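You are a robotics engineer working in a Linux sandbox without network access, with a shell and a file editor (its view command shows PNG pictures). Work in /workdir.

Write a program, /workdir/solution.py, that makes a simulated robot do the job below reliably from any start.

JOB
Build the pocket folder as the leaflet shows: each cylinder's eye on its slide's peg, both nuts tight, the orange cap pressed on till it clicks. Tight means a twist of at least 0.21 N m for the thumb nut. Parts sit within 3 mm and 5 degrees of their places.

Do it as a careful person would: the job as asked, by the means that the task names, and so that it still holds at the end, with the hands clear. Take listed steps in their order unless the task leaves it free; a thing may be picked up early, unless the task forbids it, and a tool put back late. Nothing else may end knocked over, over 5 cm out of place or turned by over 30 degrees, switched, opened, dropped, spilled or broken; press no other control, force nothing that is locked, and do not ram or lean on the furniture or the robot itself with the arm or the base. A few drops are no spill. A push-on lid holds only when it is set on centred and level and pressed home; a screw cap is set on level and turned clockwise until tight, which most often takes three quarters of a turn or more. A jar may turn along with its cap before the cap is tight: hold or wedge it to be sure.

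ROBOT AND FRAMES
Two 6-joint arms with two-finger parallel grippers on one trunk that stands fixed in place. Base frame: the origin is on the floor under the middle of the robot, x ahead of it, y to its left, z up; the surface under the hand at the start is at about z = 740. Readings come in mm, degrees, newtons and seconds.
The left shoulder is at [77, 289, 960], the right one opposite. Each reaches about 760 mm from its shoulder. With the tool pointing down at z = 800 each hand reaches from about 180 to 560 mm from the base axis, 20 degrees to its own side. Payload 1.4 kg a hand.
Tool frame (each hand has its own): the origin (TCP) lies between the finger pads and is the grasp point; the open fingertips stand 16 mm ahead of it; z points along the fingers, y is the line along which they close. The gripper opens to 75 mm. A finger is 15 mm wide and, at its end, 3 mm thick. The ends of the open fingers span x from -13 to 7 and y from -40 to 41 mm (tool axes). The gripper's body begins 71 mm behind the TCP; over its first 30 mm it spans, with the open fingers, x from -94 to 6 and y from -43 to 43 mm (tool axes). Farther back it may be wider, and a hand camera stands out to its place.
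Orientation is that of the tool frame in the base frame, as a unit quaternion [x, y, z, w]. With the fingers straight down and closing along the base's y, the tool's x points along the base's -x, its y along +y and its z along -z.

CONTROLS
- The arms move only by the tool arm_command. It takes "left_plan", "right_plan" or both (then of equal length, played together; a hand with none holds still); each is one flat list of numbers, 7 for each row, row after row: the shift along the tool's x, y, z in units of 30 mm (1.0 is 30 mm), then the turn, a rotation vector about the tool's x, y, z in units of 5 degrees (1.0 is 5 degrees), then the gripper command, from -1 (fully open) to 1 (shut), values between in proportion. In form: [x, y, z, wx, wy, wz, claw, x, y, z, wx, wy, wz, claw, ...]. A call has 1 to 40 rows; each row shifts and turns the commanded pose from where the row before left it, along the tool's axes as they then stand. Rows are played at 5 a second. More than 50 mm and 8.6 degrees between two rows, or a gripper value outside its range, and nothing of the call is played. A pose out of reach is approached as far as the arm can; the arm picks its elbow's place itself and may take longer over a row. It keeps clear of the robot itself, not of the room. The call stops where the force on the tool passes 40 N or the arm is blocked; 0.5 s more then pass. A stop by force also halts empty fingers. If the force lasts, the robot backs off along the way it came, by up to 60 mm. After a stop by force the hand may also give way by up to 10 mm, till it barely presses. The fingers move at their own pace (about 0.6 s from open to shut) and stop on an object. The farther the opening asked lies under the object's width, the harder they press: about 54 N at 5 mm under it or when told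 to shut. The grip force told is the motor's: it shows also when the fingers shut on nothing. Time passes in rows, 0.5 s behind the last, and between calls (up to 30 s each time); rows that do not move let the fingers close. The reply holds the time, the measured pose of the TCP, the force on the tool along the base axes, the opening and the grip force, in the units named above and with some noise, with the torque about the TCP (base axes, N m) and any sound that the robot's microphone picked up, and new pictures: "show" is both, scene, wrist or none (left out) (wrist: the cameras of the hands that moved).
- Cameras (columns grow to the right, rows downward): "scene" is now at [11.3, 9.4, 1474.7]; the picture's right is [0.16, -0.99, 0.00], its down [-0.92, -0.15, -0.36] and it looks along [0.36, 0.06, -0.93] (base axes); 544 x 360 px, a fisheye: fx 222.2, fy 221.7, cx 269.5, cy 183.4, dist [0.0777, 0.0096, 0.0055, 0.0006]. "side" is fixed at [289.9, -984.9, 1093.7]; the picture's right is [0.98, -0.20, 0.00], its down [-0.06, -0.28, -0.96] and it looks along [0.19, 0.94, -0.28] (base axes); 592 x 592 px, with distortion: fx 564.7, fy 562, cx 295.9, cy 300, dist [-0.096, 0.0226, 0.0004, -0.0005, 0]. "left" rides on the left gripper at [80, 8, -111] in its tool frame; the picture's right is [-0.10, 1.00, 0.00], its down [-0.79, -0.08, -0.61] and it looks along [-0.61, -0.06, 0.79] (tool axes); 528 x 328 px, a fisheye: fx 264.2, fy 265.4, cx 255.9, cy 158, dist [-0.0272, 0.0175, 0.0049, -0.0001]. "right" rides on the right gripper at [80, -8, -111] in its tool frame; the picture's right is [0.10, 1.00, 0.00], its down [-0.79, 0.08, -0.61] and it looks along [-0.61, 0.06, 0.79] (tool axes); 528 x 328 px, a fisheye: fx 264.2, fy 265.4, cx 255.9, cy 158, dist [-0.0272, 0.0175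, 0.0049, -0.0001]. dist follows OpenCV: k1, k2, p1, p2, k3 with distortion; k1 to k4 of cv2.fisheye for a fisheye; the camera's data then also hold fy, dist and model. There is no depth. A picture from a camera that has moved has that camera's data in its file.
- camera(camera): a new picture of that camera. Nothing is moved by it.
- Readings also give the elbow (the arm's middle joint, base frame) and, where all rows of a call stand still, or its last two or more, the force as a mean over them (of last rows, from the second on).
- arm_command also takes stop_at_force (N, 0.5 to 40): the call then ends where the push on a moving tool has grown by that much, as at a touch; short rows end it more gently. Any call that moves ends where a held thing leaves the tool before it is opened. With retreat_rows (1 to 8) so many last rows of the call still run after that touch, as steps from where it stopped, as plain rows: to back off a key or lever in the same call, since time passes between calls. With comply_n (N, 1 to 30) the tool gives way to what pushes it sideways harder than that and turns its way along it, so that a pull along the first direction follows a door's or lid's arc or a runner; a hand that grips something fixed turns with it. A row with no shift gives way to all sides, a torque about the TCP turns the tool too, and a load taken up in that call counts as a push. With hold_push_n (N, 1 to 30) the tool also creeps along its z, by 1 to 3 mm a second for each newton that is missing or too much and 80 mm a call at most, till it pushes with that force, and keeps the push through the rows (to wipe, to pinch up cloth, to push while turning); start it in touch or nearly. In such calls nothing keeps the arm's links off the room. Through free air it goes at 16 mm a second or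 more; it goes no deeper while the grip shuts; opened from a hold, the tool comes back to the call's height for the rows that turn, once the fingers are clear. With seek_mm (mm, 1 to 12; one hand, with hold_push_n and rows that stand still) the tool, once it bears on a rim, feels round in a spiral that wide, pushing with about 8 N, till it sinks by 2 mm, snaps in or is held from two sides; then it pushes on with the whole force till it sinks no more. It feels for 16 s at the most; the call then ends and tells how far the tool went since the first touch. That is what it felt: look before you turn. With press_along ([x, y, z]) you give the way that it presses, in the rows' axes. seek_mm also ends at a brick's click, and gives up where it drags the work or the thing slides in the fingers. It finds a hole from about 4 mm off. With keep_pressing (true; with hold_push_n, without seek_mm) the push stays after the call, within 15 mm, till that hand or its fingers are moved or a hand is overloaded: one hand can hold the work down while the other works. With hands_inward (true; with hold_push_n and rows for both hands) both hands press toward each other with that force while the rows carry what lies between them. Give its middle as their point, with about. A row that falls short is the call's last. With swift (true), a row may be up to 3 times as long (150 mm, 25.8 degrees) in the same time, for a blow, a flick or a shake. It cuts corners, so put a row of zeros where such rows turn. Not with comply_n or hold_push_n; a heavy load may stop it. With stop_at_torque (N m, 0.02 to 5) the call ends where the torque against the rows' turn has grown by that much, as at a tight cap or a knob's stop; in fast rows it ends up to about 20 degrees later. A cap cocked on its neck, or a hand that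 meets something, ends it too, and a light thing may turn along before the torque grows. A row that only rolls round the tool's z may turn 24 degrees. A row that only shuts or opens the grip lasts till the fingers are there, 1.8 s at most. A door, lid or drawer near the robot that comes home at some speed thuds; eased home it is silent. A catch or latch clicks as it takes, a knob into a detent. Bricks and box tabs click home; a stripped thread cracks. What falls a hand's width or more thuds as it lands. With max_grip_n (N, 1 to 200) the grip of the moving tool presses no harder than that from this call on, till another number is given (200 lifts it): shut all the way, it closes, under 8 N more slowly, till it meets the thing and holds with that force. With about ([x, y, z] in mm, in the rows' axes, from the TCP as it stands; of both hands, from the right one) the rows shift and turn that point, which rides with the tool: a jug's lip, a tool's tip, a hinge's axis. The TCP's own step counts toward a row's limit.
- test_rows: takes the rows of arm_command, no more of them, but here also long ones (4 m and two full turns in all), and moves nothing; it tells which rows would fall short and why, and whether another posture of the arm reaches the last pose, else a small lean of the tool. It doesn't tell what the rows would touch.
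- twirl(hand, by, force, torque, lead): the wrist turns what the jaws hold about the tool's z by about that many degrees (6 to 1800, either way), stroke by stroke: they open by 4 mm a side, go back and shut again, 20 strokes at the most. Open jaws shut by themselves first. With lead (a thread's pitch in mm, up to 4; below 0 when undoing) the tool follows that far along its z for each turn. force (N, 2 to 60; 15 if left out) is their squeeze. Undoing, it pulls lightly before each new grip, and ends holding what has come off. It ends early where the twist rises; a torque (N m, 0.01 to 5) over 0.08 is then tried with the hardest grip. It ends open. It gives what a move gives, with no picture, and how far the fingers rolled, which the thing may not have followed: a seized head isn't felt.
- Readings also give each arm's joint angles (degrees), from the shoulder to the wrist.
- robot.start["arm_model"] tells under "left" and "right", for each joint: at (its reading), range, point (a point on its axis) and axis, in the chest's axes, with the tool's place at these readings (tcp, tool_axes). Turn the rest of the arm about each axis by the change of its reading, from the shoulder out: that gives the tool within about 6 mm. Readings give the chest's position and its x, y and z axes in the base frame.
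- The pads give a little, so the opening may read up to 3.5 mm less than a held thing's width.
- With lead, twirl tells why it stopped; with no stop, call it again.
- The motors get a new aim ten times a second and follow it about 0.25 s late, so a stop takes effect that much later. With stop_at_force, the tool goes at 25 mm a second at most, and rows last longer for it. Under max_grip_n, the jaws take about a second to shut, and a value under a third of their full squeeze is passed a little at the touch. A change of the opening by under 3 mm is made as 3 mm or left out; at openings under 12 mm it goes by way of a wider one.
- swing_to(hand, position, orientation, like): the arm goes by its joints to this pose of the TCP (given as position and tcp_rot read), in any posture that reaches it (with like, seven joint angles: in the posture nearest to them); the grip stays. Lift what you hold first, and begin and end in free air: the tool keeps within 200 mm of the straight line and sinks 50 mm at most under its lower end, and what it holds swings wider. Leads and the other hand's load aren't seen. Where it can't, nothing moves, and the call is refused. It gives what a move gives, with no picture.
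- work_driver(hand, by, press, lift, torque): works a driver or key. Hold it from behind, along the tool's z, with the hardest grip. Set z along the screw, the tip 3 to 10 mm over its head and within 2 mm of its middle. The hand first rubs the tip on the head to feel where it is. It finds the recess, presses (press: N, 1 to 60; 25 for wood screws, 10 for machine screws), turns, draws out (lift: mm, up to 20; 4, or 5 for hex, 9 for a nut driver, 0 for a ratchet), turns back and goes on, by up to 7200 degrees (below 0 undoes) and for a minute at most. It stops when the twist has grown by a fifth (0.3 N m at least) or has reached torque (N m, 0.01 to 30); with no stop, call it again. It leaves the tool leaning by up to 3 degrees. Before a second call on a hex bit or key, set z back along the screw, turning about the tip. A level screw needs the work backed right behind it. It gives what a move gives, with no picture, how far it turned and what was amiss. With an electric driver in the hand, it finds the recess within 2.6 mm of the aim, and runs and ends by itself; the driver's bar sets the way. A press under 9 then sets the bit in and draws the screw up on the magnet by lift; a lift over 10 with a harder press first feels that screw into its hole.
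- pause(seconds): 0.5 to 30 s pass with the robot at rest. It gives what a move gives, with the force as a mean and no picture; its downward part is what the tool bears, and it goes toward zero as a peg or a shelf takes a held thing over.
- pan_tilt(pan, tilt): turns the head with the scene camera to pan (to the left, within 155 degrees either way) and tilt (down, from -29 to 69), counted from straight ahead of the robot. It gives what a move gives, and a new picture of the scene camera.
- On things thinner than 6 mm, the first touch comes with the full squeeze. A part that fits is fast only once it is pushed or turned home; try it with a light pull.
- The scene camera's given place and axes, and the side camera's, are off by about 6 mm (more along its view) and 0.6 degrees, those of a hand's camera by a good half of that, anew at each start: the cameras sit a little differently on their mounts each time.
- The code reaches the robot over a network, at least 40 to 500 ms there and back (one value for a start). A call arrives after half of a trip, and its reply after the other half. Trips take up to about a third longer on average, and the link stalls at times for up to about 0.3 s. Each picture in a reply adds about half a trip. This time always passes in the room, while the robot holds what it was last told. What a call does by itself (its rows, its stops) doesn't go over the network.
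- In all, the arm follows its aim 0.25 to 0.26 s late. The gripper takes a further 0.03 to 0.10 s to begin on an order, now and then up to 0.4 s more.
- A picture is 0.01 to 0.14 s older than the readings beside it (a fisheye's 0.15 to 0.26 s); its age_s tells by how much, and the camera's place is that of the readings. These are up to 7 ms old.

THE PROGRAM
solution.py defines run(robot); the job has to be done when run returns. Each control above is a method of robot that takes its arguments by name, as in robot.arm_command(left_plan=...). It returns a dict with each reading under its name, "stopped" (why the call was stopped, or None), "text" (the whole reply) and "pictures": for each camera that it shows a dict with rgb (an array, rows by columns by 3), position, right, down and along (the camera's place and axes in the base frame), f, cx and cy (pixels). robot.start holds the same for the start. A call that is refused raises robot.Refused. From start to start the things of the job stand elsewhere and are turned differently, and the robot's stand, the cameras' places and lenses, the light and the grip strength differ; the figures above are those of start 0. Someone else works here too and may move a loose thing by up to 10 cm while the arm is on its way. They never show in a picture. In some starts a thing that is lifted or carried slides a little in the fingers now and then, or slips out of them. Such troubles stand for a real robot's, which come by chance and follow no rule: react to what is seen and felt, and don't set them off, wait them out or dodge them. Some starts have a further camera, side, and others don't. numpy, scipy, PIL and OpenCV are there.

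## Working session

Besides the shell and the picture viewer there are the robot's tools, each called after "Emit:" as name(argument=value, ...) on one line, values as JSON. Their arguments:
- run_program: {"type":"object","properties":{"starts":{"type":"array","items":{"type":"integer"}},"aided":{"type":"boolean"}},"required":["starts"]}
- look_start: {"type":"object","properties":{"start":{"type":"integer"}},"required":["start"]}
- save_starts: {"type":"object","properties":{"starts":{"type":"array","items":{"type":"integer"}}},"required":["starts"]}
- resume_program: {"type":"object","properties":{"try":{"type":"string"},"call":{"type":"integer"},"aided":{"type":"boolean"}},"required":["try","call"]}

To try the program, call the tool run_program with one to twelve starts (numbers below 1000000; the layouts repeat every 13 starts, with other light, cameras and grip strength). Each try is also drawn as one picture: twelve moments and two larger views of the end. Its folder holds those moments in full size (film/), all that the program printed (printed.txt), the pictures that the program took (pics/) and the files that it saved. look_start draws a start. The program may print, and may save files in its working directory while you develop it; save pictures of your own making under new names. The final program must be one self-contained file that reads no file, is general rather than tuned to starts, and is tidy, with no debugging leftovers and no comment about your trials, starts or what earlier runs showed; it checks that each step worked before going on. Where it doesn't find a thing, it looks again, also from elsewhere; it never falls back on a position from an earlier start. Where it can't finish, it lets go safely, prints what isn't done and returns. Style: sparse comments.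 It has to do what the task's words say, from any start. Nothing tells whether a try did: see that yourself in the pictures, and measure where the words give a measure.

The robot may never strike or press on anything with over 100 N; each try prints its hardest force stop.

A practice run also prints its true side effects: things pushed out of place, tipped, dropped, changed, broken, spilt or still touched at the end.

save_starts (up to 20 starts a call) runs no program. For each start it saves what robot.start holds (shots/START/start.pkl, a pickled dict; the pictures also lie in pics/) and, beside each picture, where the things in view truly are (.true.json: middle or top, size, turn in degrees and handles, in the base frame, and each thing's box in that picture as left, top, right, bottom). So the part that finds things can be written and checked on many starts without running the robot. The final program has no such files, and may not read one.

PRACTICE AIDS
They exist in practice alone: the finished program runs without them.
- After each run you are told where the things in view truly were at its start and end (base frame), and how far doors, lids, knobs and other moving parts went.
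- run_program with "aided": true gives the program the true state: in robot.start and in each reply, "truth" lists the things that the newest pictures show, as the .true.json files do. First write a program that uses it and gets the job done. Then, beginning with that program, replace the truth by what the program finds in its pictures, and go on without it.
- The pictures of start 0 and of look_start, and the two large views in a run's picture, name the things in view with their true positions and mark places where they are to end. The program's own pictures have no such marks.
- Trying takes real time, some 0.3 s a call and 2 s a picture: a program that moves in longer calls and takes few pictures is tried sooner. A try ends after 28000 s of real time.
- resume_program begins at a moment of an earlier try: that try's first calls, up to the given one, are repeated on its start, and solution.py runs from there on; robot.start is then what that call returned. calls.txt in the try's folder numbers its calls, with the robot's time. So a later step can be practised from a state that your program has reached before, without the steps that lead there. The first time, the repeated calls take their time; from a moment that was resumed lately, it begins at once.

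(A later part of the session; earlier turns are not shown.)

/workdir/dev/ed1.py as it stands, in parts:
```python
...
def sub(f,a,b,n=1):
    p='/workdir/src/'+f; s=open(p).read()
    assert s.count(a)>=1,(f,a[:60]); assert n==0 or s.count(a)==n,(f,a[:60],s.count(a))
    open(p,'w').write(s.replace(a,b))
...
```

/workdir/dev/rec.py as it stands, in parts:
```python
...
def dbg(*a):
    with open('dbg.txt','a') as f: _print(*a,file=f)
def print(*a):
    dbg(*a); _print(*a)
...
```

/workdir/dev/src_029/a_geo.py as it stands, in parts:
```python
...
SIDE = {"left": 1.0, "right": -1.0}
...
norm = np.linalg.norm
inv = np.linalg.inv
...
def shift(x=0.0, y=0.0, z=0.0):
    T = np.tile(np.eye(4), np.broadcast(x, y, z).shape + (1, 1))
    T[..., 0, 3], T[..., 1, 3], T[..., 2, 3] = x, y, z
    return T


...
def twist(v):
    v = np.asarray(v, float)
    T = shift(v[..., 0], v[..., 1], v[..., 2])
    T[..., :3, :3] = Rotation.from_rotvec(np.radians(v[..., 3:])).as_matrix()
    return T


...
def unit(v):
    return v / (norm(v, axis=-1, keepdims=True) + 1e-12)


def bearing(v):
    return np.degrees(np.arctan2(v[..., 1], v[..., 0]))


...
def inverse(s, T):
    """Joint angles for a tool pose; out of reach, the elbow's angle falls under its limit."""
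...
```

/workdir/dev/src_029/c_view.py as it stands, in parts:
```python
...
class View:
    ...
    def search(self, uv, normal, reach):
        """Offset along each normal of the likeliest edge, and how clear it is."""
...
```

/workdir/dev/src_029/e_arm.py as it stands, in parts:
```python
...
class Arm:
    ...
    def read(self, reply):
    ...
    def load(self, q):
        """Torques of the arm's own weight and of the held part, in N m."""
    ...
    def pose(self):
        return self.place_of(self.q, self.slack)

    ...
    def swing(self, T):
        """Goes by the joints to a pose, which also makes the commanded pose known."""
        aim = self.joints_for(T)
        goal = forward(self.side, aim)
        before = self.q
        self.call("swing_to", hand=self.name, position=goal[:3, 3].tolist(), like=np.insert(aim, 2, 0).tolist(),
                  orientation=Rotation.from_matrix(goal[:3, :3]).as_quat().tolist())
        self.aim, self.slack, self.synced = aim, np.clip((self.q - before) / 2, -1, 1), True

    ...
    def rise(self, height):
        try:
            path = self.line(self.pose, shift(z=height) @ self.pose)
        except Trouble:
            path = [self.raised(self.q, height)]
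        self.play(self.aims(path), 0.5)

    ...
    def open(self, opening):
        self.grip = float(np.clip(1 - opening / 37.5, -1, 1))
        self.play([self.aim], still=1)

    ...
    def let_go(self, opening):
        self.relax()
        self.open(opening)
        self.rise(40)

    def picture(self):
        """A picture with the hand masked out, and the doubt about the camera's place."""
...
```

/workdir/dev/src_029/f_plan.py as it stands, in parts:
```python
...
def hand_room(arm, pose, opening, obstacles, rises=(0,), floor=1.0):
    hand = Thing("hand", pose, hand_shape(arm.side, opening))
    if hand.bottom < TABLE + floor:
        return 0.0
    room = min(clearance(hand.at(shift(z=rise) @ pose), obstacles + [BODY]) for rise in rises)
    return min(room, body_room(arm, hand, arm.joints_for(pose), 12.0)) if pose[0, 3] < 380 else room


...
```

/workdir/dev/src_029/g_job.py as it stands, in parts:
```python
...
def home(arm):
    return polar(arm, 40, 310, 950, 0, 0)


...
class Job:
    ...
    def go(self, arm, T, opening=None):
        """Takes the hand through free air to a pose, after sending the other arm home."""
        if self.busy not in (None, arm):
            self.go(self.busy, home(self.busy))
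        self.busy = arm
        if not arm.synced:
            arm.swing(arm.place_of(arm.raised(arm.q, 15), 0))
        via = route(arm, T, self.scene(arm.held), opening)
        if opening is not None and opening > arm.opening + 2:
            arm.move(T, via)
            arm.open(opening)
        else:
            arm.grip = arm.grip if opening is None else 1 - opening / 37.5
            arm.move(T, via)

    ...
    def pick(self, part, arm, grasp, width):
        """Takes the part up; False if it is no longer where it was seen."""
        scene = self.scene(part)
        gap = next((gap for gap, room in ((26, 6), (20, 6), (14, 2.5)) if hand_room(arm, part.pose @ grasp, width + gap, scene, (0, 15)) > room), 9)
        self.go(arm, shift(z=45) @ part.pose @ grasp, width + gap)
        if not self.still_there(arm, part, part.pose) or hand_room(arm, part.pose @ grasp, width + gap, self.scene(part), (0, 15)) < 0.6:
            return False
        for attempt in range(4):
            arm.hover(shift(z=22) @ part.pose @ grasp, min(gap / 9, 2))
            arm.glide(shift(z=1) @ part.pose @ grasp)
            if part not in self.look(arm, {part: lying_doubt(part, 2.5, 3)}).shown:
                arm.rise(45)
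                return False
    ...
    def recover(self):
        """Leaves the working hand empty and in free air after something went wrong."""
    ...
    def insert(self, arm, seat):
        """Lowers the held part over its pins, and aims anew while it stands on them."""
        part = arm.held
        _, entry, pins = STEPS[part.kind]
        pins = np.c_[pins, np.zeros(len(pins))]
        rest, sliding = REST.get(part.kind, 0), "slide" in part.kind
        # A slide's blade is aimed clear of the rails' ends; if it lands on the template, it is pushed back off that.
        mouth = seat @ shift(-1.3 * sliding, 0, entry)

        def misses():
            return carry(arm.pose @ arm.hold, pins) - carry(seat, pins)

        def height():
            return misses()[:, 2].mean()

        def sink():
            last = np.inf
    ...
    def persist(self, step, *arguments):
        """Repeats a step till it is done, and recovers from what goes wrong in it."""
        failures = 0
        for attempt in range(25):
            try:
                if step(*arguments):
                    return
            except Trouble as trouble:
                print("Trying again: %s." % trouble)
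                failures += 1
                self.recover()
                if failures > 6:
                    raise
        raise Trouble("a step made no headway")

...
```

```bash
cd /workdir; python3 - <<'E'
import glob,re
for d in sorted(glob.glob('/workdir/runs/03[01]_*')+glob.glob('/workdir/runs/029_*')):
    L=open(d+'/dbg.txt').read().split('\nPLAN ')
    for b in L[1:]:
        t=[l for l in b.split('\n') if l.startswith(' touch')]
        if b.startswith('cylinder') and len(t)>=2:
            print(d[-11:],b.split('\n')[0][:150])
            for l in t: print('   ',re.sub(r'\s+',' ',l))
            print('   ',[l for l in b.split('\n') if l.startswith('SEATED')][:1])
E
```

```text
029_start10 cylinder [ 479.66 -319.47  756.85] 7.3 right True 45.0 29.6 [ 11.  45.  98.  36. 136.  94.] [ 28.  69.  50.  29. 126.  46.]
     touch 0j [ 0.34 0.23 20.67 0.08 -0.59 -0.35] [-1.4, -0.9, 5.7]
     touch 0j [-1.48 0.27 0.8 -0.34 -0.06 0.02] [-2.4, -1.6, 7.7]
    ['SEATED cylinder True True [-0.71  0.42  1.08 -0.36 -0.07  0.19] [(629, -84, 769, -25, 0)]']
029_start10 cylinder [ 515.52 -360.17  756.85] 9.0 right True 50.0 29.6 [ -19.   57.   74.   58.   43. -102.] [33. 68. 55.  5. 97.  7.]
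     touch 0j [-2.22 -0.66 5.38 -0.26 0.42 -0.02] [2.6, 1.9, 3.3]
     touch 0j [-0.73 0.01 0.45 0. 0.51 0.08] [-1.6, -1.4, 4.8]
    ['SEATED cylinder True True [-0.31  0.09  0.61  0.25 -0.04 -0.1 ] [(628, 45, 769, 25, 0)]']
030_start13 cylinder [ 481.04 -280.47  756.85] 8.5 right True 45.0 29.6 [ -9.  46.  97.  34.  44. -93.] [32. 73. 44. 15. 94.  1.]
     touch 0j [ 1.57 0.41 20.24 0.5 -0.37 0.04] [4.6, 3.1, 7.9]
     touch 0j [-2.98 -0.25 9.09 0.04 0.74 0. ] [1.3, 0.9, 2.0]
     touch 0j [ 1.22 0.67 20.43 0.13 -0.35 0.16] [-9.7, -6.6, 6.2]
     touch (0.8+0.4j) [ 3.13 0.02 20.29 0.19 -0.61 0. ] [4.1, 2.5, 8.1]
     touch (-0.9+0.1j) [-1.2 0.41 0.56 0.34 0.27 -0. ] [3.5, 2.6, 8.2]
    ['SEATED cylinder True True [-0.51  0.27  0.74  0.15 -0.13 -0.11] [(628, 45, 769, 26, 0)]']
030_start14 cylinder [ 374.71 -160.58  756.85] 3.4 left True 30.0 29.6 [ 54.  62.  60.  30.  77. -22.] [24. 62. 60. 29. 89. -0.]
     touch 0j [ 0.96 -0.41 20.71 -0.33 -0.35 -0.11] [-5.0, 3.3, 7.2]
     touch 0j [ 2.2 0.41 20.57 -0.08 -0.87 -0.04] [-6.8, 3.1, 6.8]
     touch 0j [ 3.44 0.66 20.78 -0.14 -0.47 -0.26] [-9.0, 4.4, 5.3]
     touch (0.8-0.4j) [ 2.34 -0.34 20.63 0.03 -0.49 0.12] [-10.2, 4.0, 7.2]
     touch (-0.5+0.8j) [ 0.49 0.8 20.69 0.13 -0.46 0.04] [-7.9, 3.2, 6.2]
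     touch (-0.2-0.8j) [ 1.93 -1.35 20.52 -0.07 -0.56 0.02] [-4.6, 2.4, 7.2]
     touch (1.1+0.3j) [ 2.07 0.85 20.75 -0.18 -0.48 0.11] [-4.8, 2.1, 7.5]
     touch (-1.5+0.5j) [-0.67 0.23 0.95 0.19 0.06 0.2 ] [-7.2, 3.5, 6.3]
    ['SEATED cylinder True True [-0.39  0.17  0.73 -0.39  0.14  0.28] [(579, 66, 769, -25, 0)]']
031_start15 cylinder [ 481.   -440.56  756.85] 2.6 right True 25.0 29.6 [-16.  51.  80.  54. 114. 106.] [ 14.  59.  64.  36. 105.  37.]
     touch 0j [ 0.94 0.26 20.59 0.15 -0.25 0.05] [-2.0, -0.4, 6.6]
     touch 0j [ 0.2 0.11 0.69 0.29 0.03 -0.38] [-2.3, -0.8, 5.5]
    ['SEATED cylinder True True [-0.68 -0.72  0.49 -0.22  0.07 -0.37] [(578, -184, 769, -26, 0)]']
031_start15 cylinder [339.3  155.57 756.85] 3.0 right True 30.0 29.6 [ 61.  59.  66.  29. 109.  39.] [25. 62. 58. 27. 90.  1.]
     touch 0j [ 0.62 -0.47 20.76 0.21 -0.05 0.23] [-4.8, -2.0, 6.2]
     touch 0j [-0.4 -0.5 0.95 -0.1 0.24 0.01] [2.5, 0.2, 8.0]
    ['SEATED cylinder True True [ 0.33  0.77  0.43  0.12  0.25 -0.08] [(578, -56, 769, 25, 0)]']
031_start17 cylinder [ 409.53 -160.43  756.85] 6.8 left True 45.0 29.6 [ 47.  66.  58.  24.  56. -41.] [27. 66. 59. 10. 92.  4.]
     touch 0j [ 1.56 -0.18 20.3 0.08 -0.54 0.19] [-8.0, 4.4, 6.0]
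     touch 0j [ 1.21 0.08 20.43 0.05 -0.29 -0.32] [2.1, -0.4, 6.7]
     touch 0j [ 0.39 -0.41 20.46 0.1 -0.26 -0.22] [-2.2, -0.1, 5.6]
     touch (0.8-0.4j) [ 2.12 0.38 20.46 -0.25 -0.34 0.01] [-1.5, 0.6, 6.8]
     touch (-0.5+0.8j) [-0.97 0.48 0.61 -0.15 0.68 0.08] [2.5, -0.7, 8.0]
    ['SEATED cylinder True True [-0.67  0.41  0.73 -0.23  0.08  0.11] [(629, 16, 769, -26, 0)]']
031_start20 cylinder [ 375.7  -198.77  756.85] 9.1 left True 45.0 29.6 [ 51.  67.  57.  25.  59. -42.] [ 27.  72.  44.  34. 125.  40.]
     touch 0j [ 0.66 -0.85 20.34 0.17 -0.67 -0.12] [2.1, -2.0, 5.9]
     touch 0j [ 3.64 -2.26 20.33 -0.04 -1.18 0.46] [-11.0, 7.1, 7.4]
     touch 0j [-0.94 -1.12 0.71 -0.33 0.19 -0.02] [-0.7, -0.5, 5.8]
    ['SEATED cylinder True True [-0.42 -0.95  0.74  0.26 -0.21 -0.11] [(629, 94, 769, 25, 0)]']
031_start21 cylinder [ 409.66 -280.03  756.85] 3.8 right True 35.0 29.6 [ 11.  33. 117.  30. 127.  90.] [ 28.  64.  55.  37. 119.  47.]
     touch 0j [ 0.61 0.38 20.9 0.21 -0.32 -0.07] [-10.1, -6.2, 5.2]
     touch 0j [-0.68 0.05 1.07 -0.05 0.07 0.05] [-2.2, -1.0, 7.0]
    ['SEATED cylinder True True [-0.21 -0.41  0.9   0.18  0.06 -0.39] [(579, -84, 769, -26, 0)]']
031_start21 cylinder [ 410.91 -321.14  760.02] 5.3 right True 40.0 29.6 [  8.  32. 120.  26. 132.  87.] [36. 66. 55. 18. 98.  7.]
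     touch 0j [ 0.76 0.68 20.49 0.35 -0.28 0.15] [-4.0, -3.4, 5.9]
     touch 0j [ 1.32 0.03 20.45 0.06 -0.59 0.26] [1.0, 0.6, 7.1]
     touch 0j [ 1.09 0.01 20.39 0.36 -0.36 0.02] [-0.5, -1.2, 7.2]
     touch (0.8+0.4j) [ 1.79 0.37 20.43 0.25 -0.45 0.17] [-0.6, -0.6, 6.2]
     touch (-0.9+0.1j) [-0.81 0.21 0.51 0.47 0.45 -0.2 ] [-4.8, -2.4, 7.8]
    ['SEATED cylinder True True [-0.63 -0.07  0.89  0.25 -0.03 -0.06] [(578, 45, 769, 25, 0)]']
031_start22 cylinder [269.87  40.01 756.85] 3.9 right True 35.0 29.6 [ 54.  35. 114.  14.  59. -65.] [ 27.  63.  57.  35. 118.  45.]
     touch 0j [ 1.01 0.35 20.71 -0.05 -0.14 0.01] [-2.8, -1.9, 6.9]
     touch 0j [-1.88 -1.07 8.55 -0.67 0.76 -0.12] [1.9, 0.2, 1.9]
     touch 0j [-0.7 -0.19 0.83 -0.05 0.17 -0.18] [-3.8, -1.3, 6.8]
    ['SEATED cylinder True True [-0.03 -0.85  0.56 -0.12 -0.01 -0.21] [(578, -84, 769, -26, 0)]']
```

```bash
cd /workdir; awk '/^PLAN sleeve/{c++} c==2' runs/030_start14/dbg.txt | head -150 | cut -c1-150
```

```text
PLAN sleeve [417.59 -83.66 750.78] 1.7 left True 20.0 18.0 [47. 61. 62. 38. 88. -2.] [31. 55. 70. 35. 90.  2.]
   look 143 #696 1270s l [-1.8  0.2  0.1  0.1 -0.1  0.1] pla:0.84/130 bar:0.90/27 sle:0.97/113 cap:0.93/125 nut:0.90/31
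   look 144 #701 1278s l [ 1.6 -0.2 -0.1 -0.1  0.  -0.2] pla:0.85/166 sle:0.89/121
 down [11.14  0.18  1.79 -0.04  1.89 -0.36] -5.4922485779767385
   look 145 #707 1289s l [ 0.  -0.  -0.3 -0.  -0.1  0. ] pla:0.85/152 sle:0.83/122
 down [ 9.49 -0.27  2.08 -0.04  1.64  0.07] -5.195540770738489
   look 146 #713 1300s l [ 0.2 -0.2  0.   0.   0.   0. ] pla:0.87/109 sle:0.98/123
 down [-0.37 -0.44 -0.98 -0.1   0.11 -0.03] 1.0471166481264618
   look 147 #715 1302s l [-0.   0.2  0.  -0.1  0.  -0. ] pla:0.87/108 sle:0.89/72
 shut 16.4 [-0.78  0.1  -1.13 -0.07 -0.03 -0.08]
   look 148 #719 1309s l [ 0.7  0.4 -0.5 -0.2 -0.1 -0.1] pla:0.78/266 sle:0.96/72 [-0.1  0.1  0.   0.6  0.4 -0. ]
    poise 2.08 [ 0.17  0.38 -0.93  0.45  0.25  0.27]
    poise 2.02 [ 0.2  -0.26  0.2  -0.5   0.2   0.35]
    poise 2.5 [ 0.1  -0.05 -0.21 -0.3  -0.07  0.09]
    poise 1.28 [ 0.05  0.08 -0.51  0.19  0.13 -0.04]
    poise 2.05 [-0.05  0.39 -0.78  0.27  0.01  0.18]
    poise 1.67 [-0.02 -0.05 -0.38 -0.02  0.02  0.09]
    poise 1.77 [-0.2  -0.25 -0.24  0.12 -0.11 -0.31]
    poise 1.61 [ 0.08 -0.06  0.12 -0.42 -0.06  0.04]
    poise 1.09 [ 0.    0.27 -0.53  0.31 -0.19  0.07]
    poise 2.01 [-0.02  0.37 -0.87  0.36  0.    0.09]
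    poise 2.12 [ 0.01 -0.35 -0.37 -0.14 -0.03 -0.12]
    poise 2.28 [ 0.15  0.26 -0.47 -0.06  0.21  0.05]
   look 149 #732 1338s l [ 0.2 -0.5 -0.3  0.1 -0.  -0.1] pla:0.83/263 sle:0.97/72 [-0.1  0.  -0.   0.1  0.3 -0. ]
 lined 2.89 [ 0.53  0.55  8.38 -0.63  0.09  0.06]
    poise 2.53 [-0.21  0.08 -0.02 -0.46 -0.2  -0.28]
    poise 0.91 [ 0.08 -0.3   0.34 -0.38  0.    0.16]
    poise 1.39 [-0.16 -0.17  0.15 -0.12 -0.01 -0.05]
    poise 1.44 [ 0.06  0.26 -1.07  0.68  0.19  0.24]
    poise 1.02 [ 0.13 -0.27 -0.19  0.31  0.12  0.08]
    poise 1.42 [-0.12 -0.22 -0.05 -0.03  0.04 -0.26]
    poise 4.73 [-0.01 -0.01 -0.46 -0.65  0.07  0.03]
    poise 1.04 [-0.2  -0.25  0.65 -0.53 -0.27 -0.15]
    poise 1.17 [-0.09 -0.09 -0.36  0.45  0.04 -0.18]
    poise 1.9 [ 0.12  0.67 -0.94  0.54  0.04  0.25]
    poise 2.7 [ 0.06 -0.23 -0.41 -0.17 -0.2  -0.06]
    poise 1.55 [ 0.1   0.17 -0.29 -0.07  0.15  0.1 ]
   look 150 #745 1367s l [ 0.3 -0.2  0.1 -0.1 -0.  -0. ] pla:0.80/258 sle:0.97/72 [ 0.   0.   0.   0.1 -0.2 -0. ]
 lined 1.52 [ 1.43 -0.79  8.98 -0.77 -0.61 -0.06]
    poise 0.88 [ 0.01  0.05  0.15 -0.34 -0.01 -0.  ]
    poise 1.25 [ 0.1   0.2  -0.31  0.1   0.03  0.15]
    poise 2.97 [-0.13  0.13 -0.61 -0.03 -0.01 -0.24]
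    poise 1.57 [ 0.08 -0.13 -0.52  0.2  -0.05  0.07]
    poise 1.89 [-0.1   0.16 -0.7   0.25 -0.07 -0.01]
    poise 2.2 [ 0.24  0.08 -0.4   0.05  0.19  0.14]
    poise 1.67 [-0.04 -0.17 -0.22 -0.15  0.11  0.06]
    poise 1.79 [ 0.07 -0.24 -0.29 -0.13  0.16  0.06]
    poise 1.14 [-0.11  0.14 -0.56  0.27 -0.24 -0.1 ]
    poise 2.07 [ 0.13  0.01 -0.76  0.36  0.02  0.31]
    poise 2.48 [ 0.04 -0.14 -0.32 -0.23 -0.2  -0.05]
    poise 1.77 [-0.01  0.13 -0.58  0.14 -0.   -0.24]
   look 151 #758 1396s l [ 0.2 -0.1  0.  -0.1 -0.1  0. ] pla:0.78/262 sle:0.96/72 [ 0.   0.  -0.   0.1 -0.1  0. ]
 lined 1.63 [ 0.17 -0.83  7.41 -0.64 -0.56  0.11]
    poise 2.55 [-0.01  0.1  -0.95  0.31  0.06  0.02]
    poise 3.72 [-0.17  0.08 -0.98  0.13  0.    0.15]
    poise 3.57 [ 0.14  0.19 -0.92  0.11 -0.01  0.13]
    poise 3.8 [-0.04  0.12 -0.42 -0.48 -0.16 -0.26]
    poise 3.35 [-0.06 -0.13 -0.61 -0.17  0.09 -0.04]
    poise 2.31 [ 0.08  0.18 -0.53  0.   -0.04  0.01]
    poise 1.4 [ 0.08 -0.19 -0.18 -0.08 -0.02  0.11]
    poise 1.75 [-0.15  0.09 -0.71  0.35 -0.05  0.11]
    poise 2.42 [-0.1   0.02 -0.77  0.19 -0.07 -0.08]
    poise 2.5 [ 0.24 -0.61 -0.1  -0.35  0.18  0.03]
    poise 2.97 [ 0.07  0.21 -0.67 -0.02 -0.08 -0.01]
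    poise 1.67 [-0.08 -0.2  -0.18 -0.16  0.01 -0.08]
   look 152 #771 1425s l [ 0.2 -0.3 -0.4  0.1  0.  -0. ] pla:0.82/261 sle:0.97/72 [-0.   0.   0.1 -0.   0.2 -0. ]
 lined 2.07 [-0.53 -0.41  6.17 -0.41 -0.02  0.01]
    poise 3.86 [ 0.09  0.32 -1.09  0.15  0.18  0.28]
    poise 3.73 [-0.15  0.09 -0.67 -0.2  -0.2  -0.19]
    poise 4.23 [ 0.15  0.08 -0.5  -0.47  0.09 -0.02]
    poise 2.0 [ 0.14  0.15 -0.53  0.11  0.12  0.21]
    poise 5.12 [-0.37  0.29 -1.16  0.03 -0.38 -0.28]
    poise 1.72 [ 0.07 -0.25 -0.59  0.2  -0.02  0.12]
    poise 1.67 [-0.03 -0.26  0.09 -0.43  0.1  -0.1 ]
    poise 1.39 [-0.12  0.13 -0.89  0.57 -0.14 -0.17]
    poise 2.38 [ 0.11  0.02 -0.38 -0.14  0.07  0.13]
    poise 2.62 [ 0.02  0.36 -1.22  0.56  0.03  0.24]
    poise 4.4 [ 0.05 -0.07 -1.33  0.27 -0.09  0.14]
    poise 3.65 [ 0.01  0.2  -1.26  0.36  0.17 -0.09]
   look 153 #784 1454s l [ 0.1  0.3 -0.3 -0.   0.  -0.1] pla:0.81/257 sle:0.96/72 [-0.   0.  -0.   0.1 -0.  -0. ]
 lined 3.88 [-1.73  1.45  5.11 -0.36 -0.06  0.08]
   look 154 #789 1459s l [-0.6  0.7  0.3 -0.2  0.   0. ] pla:0.83/268 sle:0.97/72 [ 0.  -0.   0.  -0.2 -0.1 -0. ]
 touch 0j [-2.54  2.97 45.35 -0.11  0.12  0.12] [-2.7, 2.3, 8.5]
 sound [-2.54  2.97 45.35] 5.1 -0.4 top
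    poise 2.95 [-0.01 -0.07 -0.57 -0.13  0.1  -0.09]
    poise 4.33 [ 0.09 -0.17 -1.11  0.1  -0.09  0.19]
    poise 5.98 [ 0.14 -0.01 -1.43 -0.01  0.12 -0.03]
    poise 5.41 [-0.13 -0.11 -1.43  0.1  -0.32 -0.12]
    poise 4.16 [-0.09  0.27 -1.11  0.09 -0.25 -0.09]
    poise 3.28 [ 0.06 -0.22 -0.7  -0.1   0.19  0.05]
    poise 3.16 [-0.04 -0.38 -0.02 -0.71 -0.13 -0.02]
    poise 2.39 [ 0.09  0.06 -0.75  0.19  0.01  0.09]
    poise 3.01 [-0.    0.23 -1.15  0.39 -0.05 -0.05]
    poise 3.78 [-0.02 -0.16 -0.26 -0.63 -0.11 -0.07]
    poise 1.27 [-0.07 -0.18 -0.05 -0.21 -0.02  0.02]
    poise 2.95 [-0.14  0.15 -0.99  0.34  0.07  0.04]
   look 155 #804 1490s l [ 0.5 -0.1 -0.1 -0.  -0.  -0.1] pla:0.81/260 sle:0.97/72 [ 0. -0. -0.  0. -0.  0.]
 lined 2.81 [-1.3   0.04  5.65 -0.52 -0.32 -0.18]
    poise 3.95 [-0.08  0.33 -0.85 -0.07  0.05 -0.27]
    poise 1.83 [ 0.04 -0.19 -0.19 -0.2  -0.08  0.14]
    poise 1.78 [ 0.01  0.11 -0.81  0.36 -0.08 -0.09]
    poise 4.41 [ 0.09 -0.19 -0.6  -0.45  0.22  0.06]
    poise 3.18 [-0.03  0.21 -0.85  0.07 -0.09  0.15]
    poise 1.65 [-0.03 -0.07 -0.57  0.17  0.05 -0.01]
    poise 2.56 [ 0.02  0.06 -0.97  0.33  0.06 -0.1 ]
    poise 3.67 [ 0.14  0.18 -0.98  0.15 -0.04  0.12]
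    poise 6.06 [ 0.03  0.24 -1.08 -0.37  0.13 -0.07]
    poise 2.02 [ 0.06 -0.17 -1.13  0.65 -0.09  0.03]
    poise 5.23 [-0.25 -0.09 -1.14 -0.07 -0.23 -0.28]
    poise 3.65 [ 0.15 -0.04 -0.34 -0.49  0.2   0.21]
   look 156 #817 1519s l [-0.1 -0.7 -0.3  0.1 -0.  -0. ] pla:0.84/262 sle:0.96/72 [ 0.  -0.  -0.  -0.  -0.1  0. ]
 lined 4.2 [-0.88  2.16  5.91 -0.16 -0.05 -0.1 ]
    poise 5.4 [-0.02  0.02 -0.95 -0.35 -0.06 -0.15]
    poise 3.89 [-0.05  0.28 -1.13  0.16 -0.13 -0.08]
    poise 4.2 [-0.07 -0.25 -0.9  -0.1   0.07  0.1 ]
    poise 4.25 [ 0.22 -0.   -1.04  0.07  0.14  0.12]
    poise 4.83 [-0.22  0.34 -1.43  0.28 -0.21 -0.05]
    poise 4.33 [ 0.01 -0.15 -0.96 -0.09 -0.11 -0.07]
    poise 2.14 [-0.06 -0.02 -1.08  0.57  0.11  0.07]
    poise 5.02 [-0.07 -0.1  -0.91 -0.29 -0.02 -0.1 ]
    poise 2.77 [ 0.1  -0.15 -0.51 -0.16  0.19  0.07]
    poise 1.88 [-0.15 -0.17 -0.3  -0.14 -0.32 -0.15]
    poise 2.58 [ 0.03 -0.42 -0.03 -0.56 -0.   -0.06]
    poise 1.77 [-0.07  0.17 -0.74  0.31  0.01  0.07]
   look 157 #830 1548s l [ 0.5  0.8  0.1 -0.2 -0.  -0. ] pla:0.78/259 sle:0.92/72 [-0.   0.   0.   0.1 -0.  -0. ]
 lined 1.23 [ 0.59 -1.28  8.13 -0.69 -0.62 -0.18]
    poise 2.44 [ 0.05 -0.35 -0.26 -0.25 -0.21 -0.03]
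    poise 2.07 [ 0.08  0.23 -0.23 -0.21 -0.09 -0.07]
    poise 1.23 [ 0.05  0.23 -0.74  0.43  0.02  0.07]
    poise 1.4 [ 0.01 -0.12 -0.38  0.07  0.23  0.04]
    poise 2.69 [-0.16  0.24 -0.83  0.22 -0.07  0.04]
    poise 4.09 [-0.24  0.13 -0.92  0.13  0.02 -0.45]
    poise 2.87 [-0.13 -0.18 -0.47 -0.14  0.02 -0.08]
    poise 3.17 [ 0.08  0.07 -0.82  0.15 -0.27  0.04]
    poise 1.86 [ 0.03 -0.31 -0.22 -0.2  -0.07  0.11]
    poise 1.7 [ 0.02 -0.57 -0.09 -0.3  -0.06 -0.13]
    poise 2.89 [ 0.12  0.44 -1.38  0.66  0.13  0.09]
    poise 3.73 [-0.26 -0.13 -0.53 -0.24 -0.18 -0.28]
   look 158 #843 1577s l [ 0.3 -0.5  0.   0.  -0.1  0. ] pla:0.85/257 sle:0.97/72 [-0.   0.  -0.  -0.1  0.1 -0. ]
 lined 3.81 [-2.65  0.35  4.46 -0.12  0.05  0.  ]
    poise 3.36 [-0.09  0.17 -0.71 -0.08  0.03  0.01]
    poise 3.78 [-0.17  0.05 -0.93  0.03 -0.26 -0.29]
    poise 2.83 [ 0.21  0.26 -1.29  0.62  0.24  0.01]
    poise 2.44 [-0.09 -0.19 -0.71  0.1  -0.18  0.01]
    poise 2.69 [-0.09 -0.2  -0.48 -0.16 -0.12  0.01]
    poise 4.66 [ 0.12 -0.26 -0.68 -0.37 -0.09  0.2 ]
    poise 2.72 [-0.08 -0.19 -0.58 -0.07 -0.03  0.  ]
    poise 3.14 [-0.02 -0.42 -0.89  0.12 -0.19 -0.08]
    poise 4.1 [-0.13  0.26 -0.62 -0.26  0.13 -0.31]
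    poise 0.96 [ 0.1  -0.24  0.07 -0.02  0.02  0.09]
```

```bash
cd /workdir; cat > dev/drift.py <<'E'
import pickle,sys,numpy as np
exec(open('/workdir/src/a_geo.py').read())
np.set_printoptions(precision=1,suppress=True,linewidth=200)
log,V,T=pickle.load(open(f'/workdir/runs/{sys.argv[1]}/log.pkl','rb'))
h=sys.argv[2]; cmd=None; acc=[]
for i,(n,k,r) in enumerate(log):
    if n=='swing_to' and k['hand']==h:
        cmd=shift(*k['position']); cmd[:3,:3]=Rotation.from_quat(k['orientation']).as_matrix(); print(i,'swing'); acc=[]
    if r.get('stopped'): print(i,'stop')
    if n=='arm_command' and h+'_plan' in k and cmd is not None:
        rows=np.array(k[h+'_plan']).reshape(-1,7)
        for row in rows: cmd=cmd@twist(row[:6]*[30,30,30,5,5,5])
        q=np.delete(r[h+'_joint angles'],2); a=inverse(SIDE[h],cmd)
        if len(rows) in (8,9) and len(k)==1:
            acc.append(np.r_[a,a-q])
            if len(acc)==int(sys.argv[3]): m=np.median(acc,0); print(i,m[:6].round(),m[6:]); acc=[]
E
python3 dev/drift.py 030_start14 left 20; python3 dev/drift.py 030_start13 right 15
```

```text
1 swing
62 [22. 54. 69. 57. 90. 23.] [0.4 0.3 0.1 0.2 0.3 0.6]
129 [ 23.  45.  91.  48. 102. -65.] [ 0.4  0.6 -0.2  0.4  1.2  0.6]
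170 [33. 58. 63. 54. 93. 34.] [ 0.5  1.2 -0.6  0.2  0.6  0.5]
192 [33. 58. 64. 54. 93. 34.] [ 0.6  1.1 -0.2 -0.1  0.7  0.6]
244 [ 17.  63.  54.  57.  84. -46.] [ 0.6  1.1 -0.2 -0.2  1.   0.7]
290 [25. 63. 55. 48. 91. -0.] [ 0.5  1.2 -0.5 -0.4  0.9  0.5]
380 [25. 39. 95. 48. 91. -0.] [ 0.4  0.9  0.1 -0.3  0.9  0.5]
453 [19. 60. 58. 41. 98. 38.] [ 0.4  1.4 -0.4 -0.3  0.9  0.5]
481 [25. 61. 58. 32. 90.  0.] [ 0.6  1.3 -0.1 -0.8  1.   0.6]
519 [25. 62. 57. 33. 90.  0.] [ 0.7  1.6 -0.6 -0.4  1.   0.6]
548 [25. 63. 56. 34. 91.  0.] [ 0.7  1.9 -1.2 -0.4  1.1  0.6]
578 [25. 63. 55. 34. 91.  0.] [ 0.7  2.4 -1.8 -0.1  1.2  0.7]
615 [25. 64. 53. 36. 91.  0.] [ 0.7  2.4 -1.5 -0.2  1.2  0.8]
649 [25. 63. 54. 35. 91.  1.] [ 0.8  2.4 -1.9  0.1  1.1  1. ]
702 [ 48.  62.  58.  62.  95. -71.] [ 0.7  3.1 -2.8  1.4  0.8  1.1]
730 [33. 53. 66. 43. 91.  4.] [ 0.8  2.8 -2.3  1.   0.9  1.1]
752 [33. 53. 66. 42. 92.  4.] [ 0.8  2.9 -2.   0.7  1.   1.2]
774 [33. 53. 66. 43. 91.  4.] [ 0.9  3.1 -2.3  0.9  1.   1.2]
802 [33. 53. 66. 43. 91.  4.] [ 0.9  3.2 -2.5  1.3  0.9  1.3]
824 [33. 53. 66. 43. 91.  4.] [ 0.9  3.3 -2.6  1.2  0.8  1.2]
846 [33. 53. 66. 43. 91.  4.] [ 0.8  3.2 -2.3  1.1  0.7  1.1]
874 [32. 53. 65. 43. 91.  3.] [ 0.6  2.9 -2.3  1.2  0.5  0.9]
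1022 [32. 53. 65. 43. 91.  3.] [ 0.6  2.5 -1.7  1.   0.5  0.8]
1099 stop
1102 [18. 59. 51. 72. 90. 66.] [ 0.6  2.5 -1.8  1.   0.8  0.8]
1104 swing
1171 stop
1176 swing
1236 [ 50.  54.  72.  55.  95. -68.] [ 0.4  1.3  0.5 -0.7  0.7  0.7]
2 swing
159 [23. 57. 64. 51. 90. 18.] [ 0.4  1.1 -0.  -0.2  0.4  0.3]
218 [ 30.  66.  48.  43. 113.  47.] [ 0.4  1.4 -0.2 -1.2  1.1  0.5]
255 [34. 61. 63. 14. 95.  3.] [ 0.5  1.1  0.1 -1.   0.6  0.5]
290 [ 9. 43. 89. 43. 84. 95.] [ 0.7  1.   0.3 -0.7  0.5  0.7]
336 [ 21.  25. 125.  28.  79.  40.] [ 0.7  0.8  0.2 -0.6  0.6  0.7]
461 [12. 60. 62. 27. 95.  1.] [ 0.5  1.   0.1 -0.9  0.7  0.4]
499 [ 13.  55.  63.  57.  80. 100.] [ 0.6  0.8  0.9 -0.8  0.5  0.8]
573 [ 24.  60.  59.  36.  61. -55.] [ 0.5  0.8  0.1 -0.9  0.3  0.7]
620 [13. 56. 57. 48. 78. 64.] [ 0.4  0.7 -0.2 -0.6  0.1  0.6]
713 stop
718 swing
817 stop
863 [ 21.  48.  83.  48.  89. -26.] [ 0.3  0.7  1.  -0.1  0.7  0.8]
```

```bash
cd /workdir; cat > dev/bias.py <<'E'
import glob,re,sys,pickle,numpy as np
exec(open('/workdir/src/a_geo.py').read())
np.set_printoptions(precision=2,suppress=True,linewidth=200)
rows={}
num=lambda s: np.array(s.split(),float)
for d in sorted(sum([glob.glob(f'/workdir/runs/{r}_*') for r in sys.argv[1:]],[])):
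    log,V,T=pickle.load(open(d+'/log.pkl','rb')); del log
    L=open(d+'/dbg.txt').read().split('\nPLAN ')
    for b in L[1:]:
        ls=b.split('\n'); kind=ls[0].split(' [')[0]
        s=[i for i,l in enumerate(ls) if l.startswith('SEATED') and 'True True' in l]
        if not s: continue
        t=[i for i,l in enumerate(ls[:s[0]]) if l.startswith(' touch')]
        if not t: continue
        i=t[-1]; v=V[int([l for l in ls[:i] if l.startswith('   look')][-1].split()[1])]
        miss=num(re.search(r'\[(.*?)\]',ls[i])[1]); seated=num(re.search(r'\[(.*?)\]',ls[s[0]])[1])
        eye=v['pose'][:3,3]; plate=v['things'][0][1]
        P=min([p for k,p,sup in v['things'] if k==kind and sup],key=lambda p:norm(p[:3,3]-eye))
        ray=P[:3,:3].T@unit(P[:3,3]-eye)
        far=(inv(plate)@P)[0,3]>30
        if kind in('sleeve','nut','cap'):
            h=unit(ray[:2]); R=np.array([h,[-h[1],h[0]]]); miss[:2]=R@miss[:2]; seated[:2]=R@seated[:2]; ray[:2]=R@ray[:2]
        rows.setdefault((kind,bool(far),int(np.round(bearing(ray)/90))%4),[]).append(np.r_[miss[:3],seated[:3],ray,len(t)])
for k,r in sorted(rows.items()):
    r=np.array(r); print(k,len(r),'touch',r[:,:3].mean(0),r[:,:3].std(0),'seated',r[:,3:6].mean(0),r[:,3:6].std(0),'ray',r[:,6:9].mean(0),'T',r[:,9].mean().round(1))
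E
python3 dev/bias.py 025 029 030 031
```

```text
('bar', False, 0) 10 touch [-0.05 -0.27  0.23] [0.62 0.54 0.52] seated [-0.15 -0.19  0.2 ] [0.5 0.6 0.5] ray [ 0.5   0.02 -0.71] T 1.6
('bar', False, 2) 6 touch [0.25 0.2  0.24] [0.57 0.6  0.73] seated [-0.07 -0.3   0.37] [0.4  0.36 0.45] ray [-0.61 -0.02 -0.67] T 1.2
('cap', False, 0) 15 touch [0.14 0.29 0.63] [0.41 0.19 0.33] seated [-0.23 -0.02  1.  ] [0.16 0.22 0.54] ray [ 0.5   0.   -0.85] T 1.1
('cylinder', False, 0) 11 touch [0.12 0.02 0.52] [0.33 0.59 0.24] seated [ 0.06 -0.23  0.52] [0.32 0.62 0.2 ] ray [ 0.54  0.03 -0.78] T 1.0
('cylinder', False, 2) 21 touch [-0.15  0.19  0.19] [0.39 0.65 0.27] seated [0.04 0.31 0.43] [0.42 0.48 0.31] ray [-0.58  0.01 -0.81] T 1.0
('cylinder', True, 0) 27 touch [-0.52 -0.09  0.53] [0.55 0.47 0.3 ] seated [-0.28 -0.16  0.66] [0.4  0.53 0.17] ray [ 0.9  0.  -0.4] T 2.0
('cylinder', True, 1) 5 touch [-0.18  0.22  0.34] [0.48 0.34 0.15] seated [-0.19  0.26  0.36] [0.39 0.26 0.12] ray [-0.16  0.95 -0.26] T 1.0
('long slide', False, 0) 1 touch [-0.67  0.2   0.79] [0. 0. 0.] seated [-0.87 -0.45 -1.28] [0. 0. 0.] ray [ 0.39 -0.06 -0.92] T 1.0
('long slide', False, 1) 16 touch [0.06 0.02 0.43] [0.43 0.37 0.62] seated [ 0.1  -0.12  0.15] [0.51 0.42 0.63] ray [-0.04  0.66 -0.72] T 1.7
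('long slide', False, 2) 1 touch [ 0.27 -0.07  0.21] [0. 0. 0.] seated [-0.19  0.06 -1.05] [0. 0. 0.] ray [-0.33  0.02 -0.94] T 1.0
('long slide', False, 3) 14 touch [-0.22 -0.51 -0.27] [0.42 0.22 0.46] seated [-0.09 -0.07 -0.09] [0.46 0.35 0.53] ray [-0.09 -0.64 -0.75] T 1.2
('nut', False, 0) 32 touch [0.34 0.05 5.28] [0.42 0.37 0.55] seated [ 0.02  0.02 -0.38] [0.27 0.16 0.54] ray [ 0.61  0.   -0.76] T 1.0
('short slide', True, 0) 7 touch [ 0.51 -0.    1.05] [1.37 0.48 1.01] seated [0.26 0.03 0.12] [0.81 0.36 0.45] ray [ 0.85 -0.02 -0.51] T 2.1
('short slide', True, 1) 11 touch [0.09 0.15 0.79] [0.82 0.55 0.41] seated [ 0.04 -0.31  0.75] [0.77 0.51 0.39] ray [-0.08  0.8  -0.57] T 2.8
('short slide', True, 3) 14 touch [0.23 0.61 0.98] [0.51 0.59 0.33] seated [0.03 0.47 0.77] [0.57 0.59 0.38] ray [-0.09 -0.85 -0.51] T 2.1
('sleeve', False, 0) 32 touch [ 0.56  0.08 -0.03] [0.52 0.35 0.66] seated [0.   0.06 0.74] [0.18 0.35 0.46] ray [ 0.62 -0.   -0.75] T 1.4
('template', False, 1) 16 touch [-0.2   0.25  0.65] [0.27 0.22 0.18] seated [-0.22  0.31  0.44] [0.26 0.31 0.09] ray [ 0.03  0.76 -0.62] T 1.0
```

```bash
cd /workdir; python3 - <<'E'
import glob,re
for d in sorted(glob.glob('/workdir/runs/0[23]*_start*')):
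    try: ls=open(d+'/dbg.txt').read().split('\n')
    except: continue
    for i,l in enumerate(ls):
        if l.startswith('  !!') and 'held thing left' in l:
            plan=[x for x in ls[:i] if x.startswith('PLAN')][-1:]
            prev=[x for x in ls[max(0,i-4):i] if not x.startswith('    poise')][-1:]
            gone=[x for x in ls[i:i+6] if x.startswith(' gone')][:1]
            print(d[-11:],re.search(r'row \d+',l)[0],plan and plan[0][5:45],'|',prev and prev[0][:14],'|',gone)
E
grep -n -B12 -A8 "no free way" runs/030_start16/dbg.txt | cut -c1-200; grep -n -B8 -A8 "sits badly" runs/030_start14/dbg.txt | cut -c1-200
```

```text
/024_start2 row 7 template [213.29  14.85 750.  ] 3.1 righ |  shut 15.8 [ 0 | [' gone template [215.73  17.46 791.86]']
/024_start3 row 9 short slide [543.84 396.54 752.1 ] 2.9 l |  lined 2.19 [  | [' gone short slide [593.35  13.4  783.17]']
/025_start3 row 9 template [531.52 269.42 750.  ] 2.3 left | [] | [' gone template [521.15 -33.07 798.24]']
/025_start6 row 9 long slide [339.52  78.56 752.1 ] 1.4 ri |  shut 42.5 [-1 | [' gone long slide [342.13  82.23 789.46]']
/025_start6 row 8 short slide [304.58  39.2  752.1 ] 3.8 r |  shut 42.0 [ 1 | [' gone short slide [305.36  37.26 783.56]']
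/026_start7 row 8 short slide [624.84 246.06 752.1 ] 4.1 l |  shut 42.1 [-1 | [' gone short slide [606.02  84.76 835.85]']
/028_start2 row 5 long slide [442.59 147.03 752.1 ] 1.6 le |  PICKED True 0 | [' gone long slide [469.34  68.87 856.41]']
031_start15 row 10 short slide [641.35 358.43 752.1 ] 7.0 l |  shut 42.0 [ 0 | [' gone short slide [644.96 362.92 791.78]']
031_start15 row 5 cylinder [ 304.19 -159.85  756.85] 2.0 r |  shut 29.6 [ 0 | [' gone cylinder [ 354.23 -155.24  826.72]']
031_start21 row 5 cylinder [ 724.34 -338.69  756.85] 15.5  |  shut 29.4 [-0 | [' gone cylinder [ 747.32 -333.84  907.99]']
031_start21 row 8 cylinder [ 410.68 -320.4   776.55] 13.3  |  shut 29.4 [-0 | [' gone cylinder [ 408.47 -318.75  807.16]']
165- down [ 0.21  0.02 -0.44  0.26  0.41  0.06] 0.44105158670049605
166-   look 62 #203 349s l [ 0.   0.3 -0.2 -0.   0.  -0. ] pla:0.87/211 sho:0.90/111
167- shut 42.5 [-0.52  0.21 -0.65  0.13  0.26  0.44]
168-   look 63 #206 354s l [ 1.2  0.1 -0.5 -0.2 -0.   0.1] pla:0.87/197 sho:0.90/112 [ 0.   0.6 -0.8  0.1 -0.2 -0.2]
169-PLAN short slide [303.16 239.13 752.1 ] 3.7 right True 35.0 42.3 [ 69.  62.  63.  19. 102.  17.] [ 21.  63.  58.  31.  69. -36.]
170-   look 64 #215 376s r [ 1.6 -1.6 -0.7 -0.   0.1 -0. ] pla:0.77/110 sho:0.90/122
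171-   look 65 #218 380s r [-1.8  0.7 -0.2  0.  -0.2  0. ] pla:0.72/101 sho:0.85/111
172- down [-4.94 -2.56 -1.96  0.08 -0.18  0.43] 4.435814850363727
173-   look 66 #223 388s r [-0.2 -0.4 -0.4  0.1  0.   0. ] pla:0.81/97 sho:0.88/110
174- down [ 0.75  0.45 -1.16  0.29  0.23  0.13] 0.5227914052734377
175-   look 67 #225 390s r [ 0.  -0.1  0.1 -0.   0.  -0.1] pla:0.82/96 sho:0.80/94
176- shut 42.1 [ 0.26 -0.15 -0.89  0.08  0.14 -0.07]
177:Trying again: no free way for the right arm.
178-   look 68 #230 399s r [-0.4 -0.4 -0.8  0.  -0.1  0.2] pla:0.80/77 sho:0.80/93 [ 0.1  0.6 -0.   0.7  0.  -0.2]
179-PLAN short slide [306.11 202.06 754.37] 3.4 right True 35.0 42.3 [ 63.  55.  76.  13.  82. -13.] [ 21.  64.  57.  31.  69. -36.]
180-   look 69 #238 410s r [ 0.5  1.2 -1.2 -0.   0.1  0.3] pla:0.87/70 sho:0.92/123
181-   look 70 #241 415s r [ 1.3  0.2 -0.   0.   0.1  0. ] pla:0.73/53 sho:0.84/108
182- down [ 4.98  3.48  1.23 -0.84  0.84  0.08] -3.863883410906851
183-   look 71 #245 421s r [-0.4 -0.2 -1.5  0.1 -0.2  0.2] pla:0.82/58 sho:0.78/110
184- down [-0.38 -2.05 -1.7   0.04  0.21  0.16] 1.6055426293162327
185-   look 72 #248 423s r [-0.1  0.4  0.2 -0.1 -0.1 -0.1] pla:0.74/58 sho:0.86/94
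215-CHECKPOINT 245 before short slide 440s
216-PLAN short slide [536.57 470.79 752.1 ] 3.3 left True 15.0 21.5 [-19.  60.  64.  42.  87. -13.] [24. 63. 55. 48. 89. -1.]
217-   look 60 #247 444s l [-0.5  0.7 -0.2  0.   0.   0.1] pla:0.75/88 sho:0.89/122
218-   look 61 #250 448s l [-0.2 -0.3  0.5 -0.  -0.1 -0. ] pla:0.80/86 sho:0.92/126
219- down [-1.26 -0.6  -1.37  0.27  0.06  0.08] 1.6486100201237832
220-   look 62 #253 450s l [ 0.1 -0.1  0.2  0.   0.  -0. ] pla:0.79/86 sho:0.83/104
221- shut 21.4 [ 1.02 -0.08  2.17  0.4   0.46  0.29]
222-   look 63 #257 459s l [ 0.3 -0.6  0.7 -0.2 -0.   0.1] pla:0.76/364 sho:0.89/105 [-0.2 -0.1  0.3 -0.3 -0.2 -0.2]
223:Trying again: the short slide sits badly in the fingers.
224-   look 64 #261 468s l [ 0.8 -0.7 -0.3 -0.   0.1  0.1] pla:0.85/290 sho:0.94/105 [ 0.4 -0.1 -0.2  0.4 -0.5  0. ]
225-PLAN short slide [304.35 160.4  752.42] 3.4 left True 15.0 21.5 [ 32.  23. 131.  22. 103.  72.] [24. 63. 55. 48. 89. -1.]
226-   look 65 #269 479s l [ 0.1 -0.  -0.6 -0.   0.1  0. ] pla:0.90/341 cyl:0.94/181 sho:0.93/121
227-   look 66 #272 484s l [ 0.5 -0.5  0.1  0.1  0.1  0.1] pla:0.82/276 sho:0.91/126
228- down [ 1.03  1.17  1.02 -0.51 -0.03  0.05] -1.2475097723381623
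229-   look 67 #274 485s l [-0.4  0.3  0.  -0.1 -0.1 -0.1] pla:0.81/247 sho:0.85/104
230- shut 21.4 [ 0.75 -0.1   0.99 -0.34 -0.12  0.03]
231-   look 68 #278 495s l [ 0.3  0.6  0.3 -0.2 -0.1  0. ] pla:0.80/371 sho:0.80/104 [ 0.1 -0.1 -0.   0.  -0.5  0.2]
```

```bash
cd /workdir/dev && cat ed1.py && python3 - <<'E'
from ed1 import *
sub('g_job','''        if self.busy not in (None, arm):
            self.go(self.busy, home(self.busy))
        self.busy = arm
''','''        if self.busy is not arm:
            if self.busy:
                self.go(self.busy, home(self.busy))
            self.busy, arm.synced = arm, False
''')
sub('e_arm','''        self.open(opening)
        self.rise(40)
''','''        self.open(opening)
        self.rise(40)
        self.synced = False
''')
sub('e_arm','"""Goes by the joints to a pose, which also makes the commanded pose known."""','"""Goes by the joints to a pose. This makes the commanded pose known, which drifts, and which a stop of either arm resets."""')
sub('g_job','''        gap = next((gap for gap, room in ((26, 6), (20, 6), (14, 2.5)) if hand_room(arm, part.pose @ grasp, width + gap, scene, (0, 15)) > room), 9)
''','''        # Opened wider than 60 mm, a finger would catch the edge of a slide's blade.
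        gap = next((gap for gap, room in ((26, 6), (20, 6), (14, 2.5))
                    if width + gap < 60 and hand_room(arm, part.pose @ grasp, width + gap, scene, (0, 15)) > room), 9)
''')
sub('g_job','''        mouth = seat @ shift(-1.3 * sliding, 0, entry)
''','''        # A cylinder is aimed short, as a leaning hand creeps ahead on its way down.
        lead = 1.3 if sliding else 0.9 * (inv(arm.hold)[0, 2] if part.kind == "cylinder" else 0)
        mouth = seat @ shift(-lead, 0, entry)
''')
E
cd /workdir; grep -n "let_go\|synced" src/*.py
```

```text
import re
def sub(f,a,b,n=1):
    p='/workdir/src/'+f; s=open(p).read()
    assert s.count(a)>=1,(f,a[:60]); assert n==0 or s.count(a)==n,(f,a[:60],s.count(a))
    open(p,'w').write(s.replace(a,b))
def between(f,a,b,new):
    p='/workdir/src/'+f; s=open(p).read(); i=s.index(a); j=s.index(b,i+1) if b else len(s)
    open(p,'w').write(s[:i]+new+s[j:])
src/e_arm.py:25:        self.q, self.grip, self.mount, self.held, self.synced, self.clicked = None, -1.0, None, None, False, False
src/e_arm.py:115:        self.aim, self.slack, self.synced = aim, np.clip((self.q - before) / 2, -1, 1), True
src/e_arm.py:143:                self.aim, self.synced = self.q, False
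src/e_arm.py:194:            self.aim, self.synced = self.q, False
src/e_arm.py:249:    def let_go(self, opening):
src/g_job.py:171:        if not arm.synced:
src/g_job.py:325:            arm.let_go(width + gap)
src/g_job.py:357:        arm.let_go(next((arm.width + gap for gap in (22, 15) if hand_room(arm, arm.pose, arm.width + gap, scene, (0, 15)) > 3), arm.width + 9))
src/g_job.py:388:        arm.let_go(arm.opening + (12 if arm.grip == 1 else 0))
src/g_job.py:556:        arm.let_go(NUT_OPENING)
src/g_job.py:560:            arm.let_go(NUT_OPENING)Traceback (most recent call last):
  File "<stdin>", line 2, in <module>
  File "/workdir/dev/ed1.py", line 3, in sub
    p='/workdir/src/'+f; s=open(p).read()
                           ~~~~^^^
FileNotFoundError: [Errno 2] No such file or directory: '/workdir/src/g_job'
```

```bash
cd /workdir/dev && python3 - <<'E'
from ed1 import *
sub('g_job.py','''        if self.busy not in (None, arm):
            self.go(self.busy, home(self.busy))
        self.busy = arm
''','''        if self.busy is not arm:
            if self.busy:
                self.go(self.busy, home(self.busy))
            self.busy, arm.synced = arm, False
''')
sub('e_arm.py','''        self.open(opening)
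        self.rise(40)
''','''        self.open(opening)
        self.rise(40)
        self.synced = False
''')
sub('e_arm.py','"""Goes by the joints to a pose, which also makes the commanded pose known."""','"""Goes by the joints to a pose. This makes the commanded pose known again: it drifts, and a stop of either arm resets it."""')
sub('g_job.py','''        gap = next((gap for gap, room in ((26, 6), (20, 6), (14, 2.5)) if hand_room(arm, part.pose @ grasp, width + gap, scene, (0, 15)) > room), 9)
''','''        # Opened wider than 60 mm, a finger would catch the edge of a slide's blade.
        gap = next((gap for gap, room in ((26, 6), (20, 6), (14, 2.5))
                    if width + gap < 60 and hand_room(arm, part.pose @ grasp, width + gap, scene, (0, 15)) > room), 9)
''')
sub('g_job.py','''        mouth = seat @ shift(-1.3 * sliding, 0, entry)
''','''        # A cylinder is aimed short, as a leaning hand creeps ahead on its way down.
        lead = 1.3 if sliding else 0.9 * arm.hold[2, 0] if part.kind == "cylinder" else 0
        mouth = seat @ shift(-lead, 0, entry)
''')
sub('g_job.py','''            except Trouble as trouble:
                print("Trying again: %s." % trouble)
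                failures += 1
                self.recover()
                if failures > 6:
                    raise
''','''            except Trouble as trouble:
                print("Trying again: %s." % trouble)
                failures += 1
                self.recover()
                if failures > 6:
                    raise
''')
E
cd /workdir; grep -n "def persist" -A45 src/g_job.py | head -70
```

```text
628:    def persist(self, step, *arguments):
629-        """Repeats a step till it is done, and recovers from what goes wrong in it."""
630-        failures = 0
631-        for attempt in range(25):
632-            try:
633-                if step(*arguments):
634-                    return
635-            except Trouble as trouble:
636-                print("Trying again: %s." % trouble)
637-                failures += 1
638-                self.recover()
639-                if failures > 6:
640-                    raise
641-        raise Trouble("a step made no headway")
642-
643-    def build(self):
644-        self.find_fixture()
645-        self.survey(SURVEY)
646-        self.survey(FAR_SURVEY + SURVEY, 8, list(STEPS))
647-        self.carry_on()
648-
649-    def carry_on(self):
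650-        for kind, seats in self.todo.items():
651-            while seats:
652-                checkpoint(self, 'before', kind=kind)  #D
653-                if kind == STOP[0]: return  #D
654-                self.persist(self.advance, kind)
655-            for nut in [p for p in self.parts if p.kind == kind == "nut" and p.seat is not None]:
656-                checkpoint(self, 'tighten', kind=kind)  #D
657-                self.persist(self.tighten, nut)
658-
659-    def undone(self):
660-        return ["%d x %s" % (len(seats), kind) for kind, seats in self.todo.items() if seats] + ["tightening the nuts"] * (self.tight < 2)
661-
662-    def withdraw(self):
663-        """Leaves the hands empty and clear of the work."""
664-        for attempt in range(3 if self.busy else 0):
665-            try:
666-                if self.busy.held or attempt:
667-                    self.recover()
668-                return self.go(self.busy, home(self.busy))
669-            except Trouble as trouble:
670-                print("While withdrawing: %s." % trouble)
671-
672-
```

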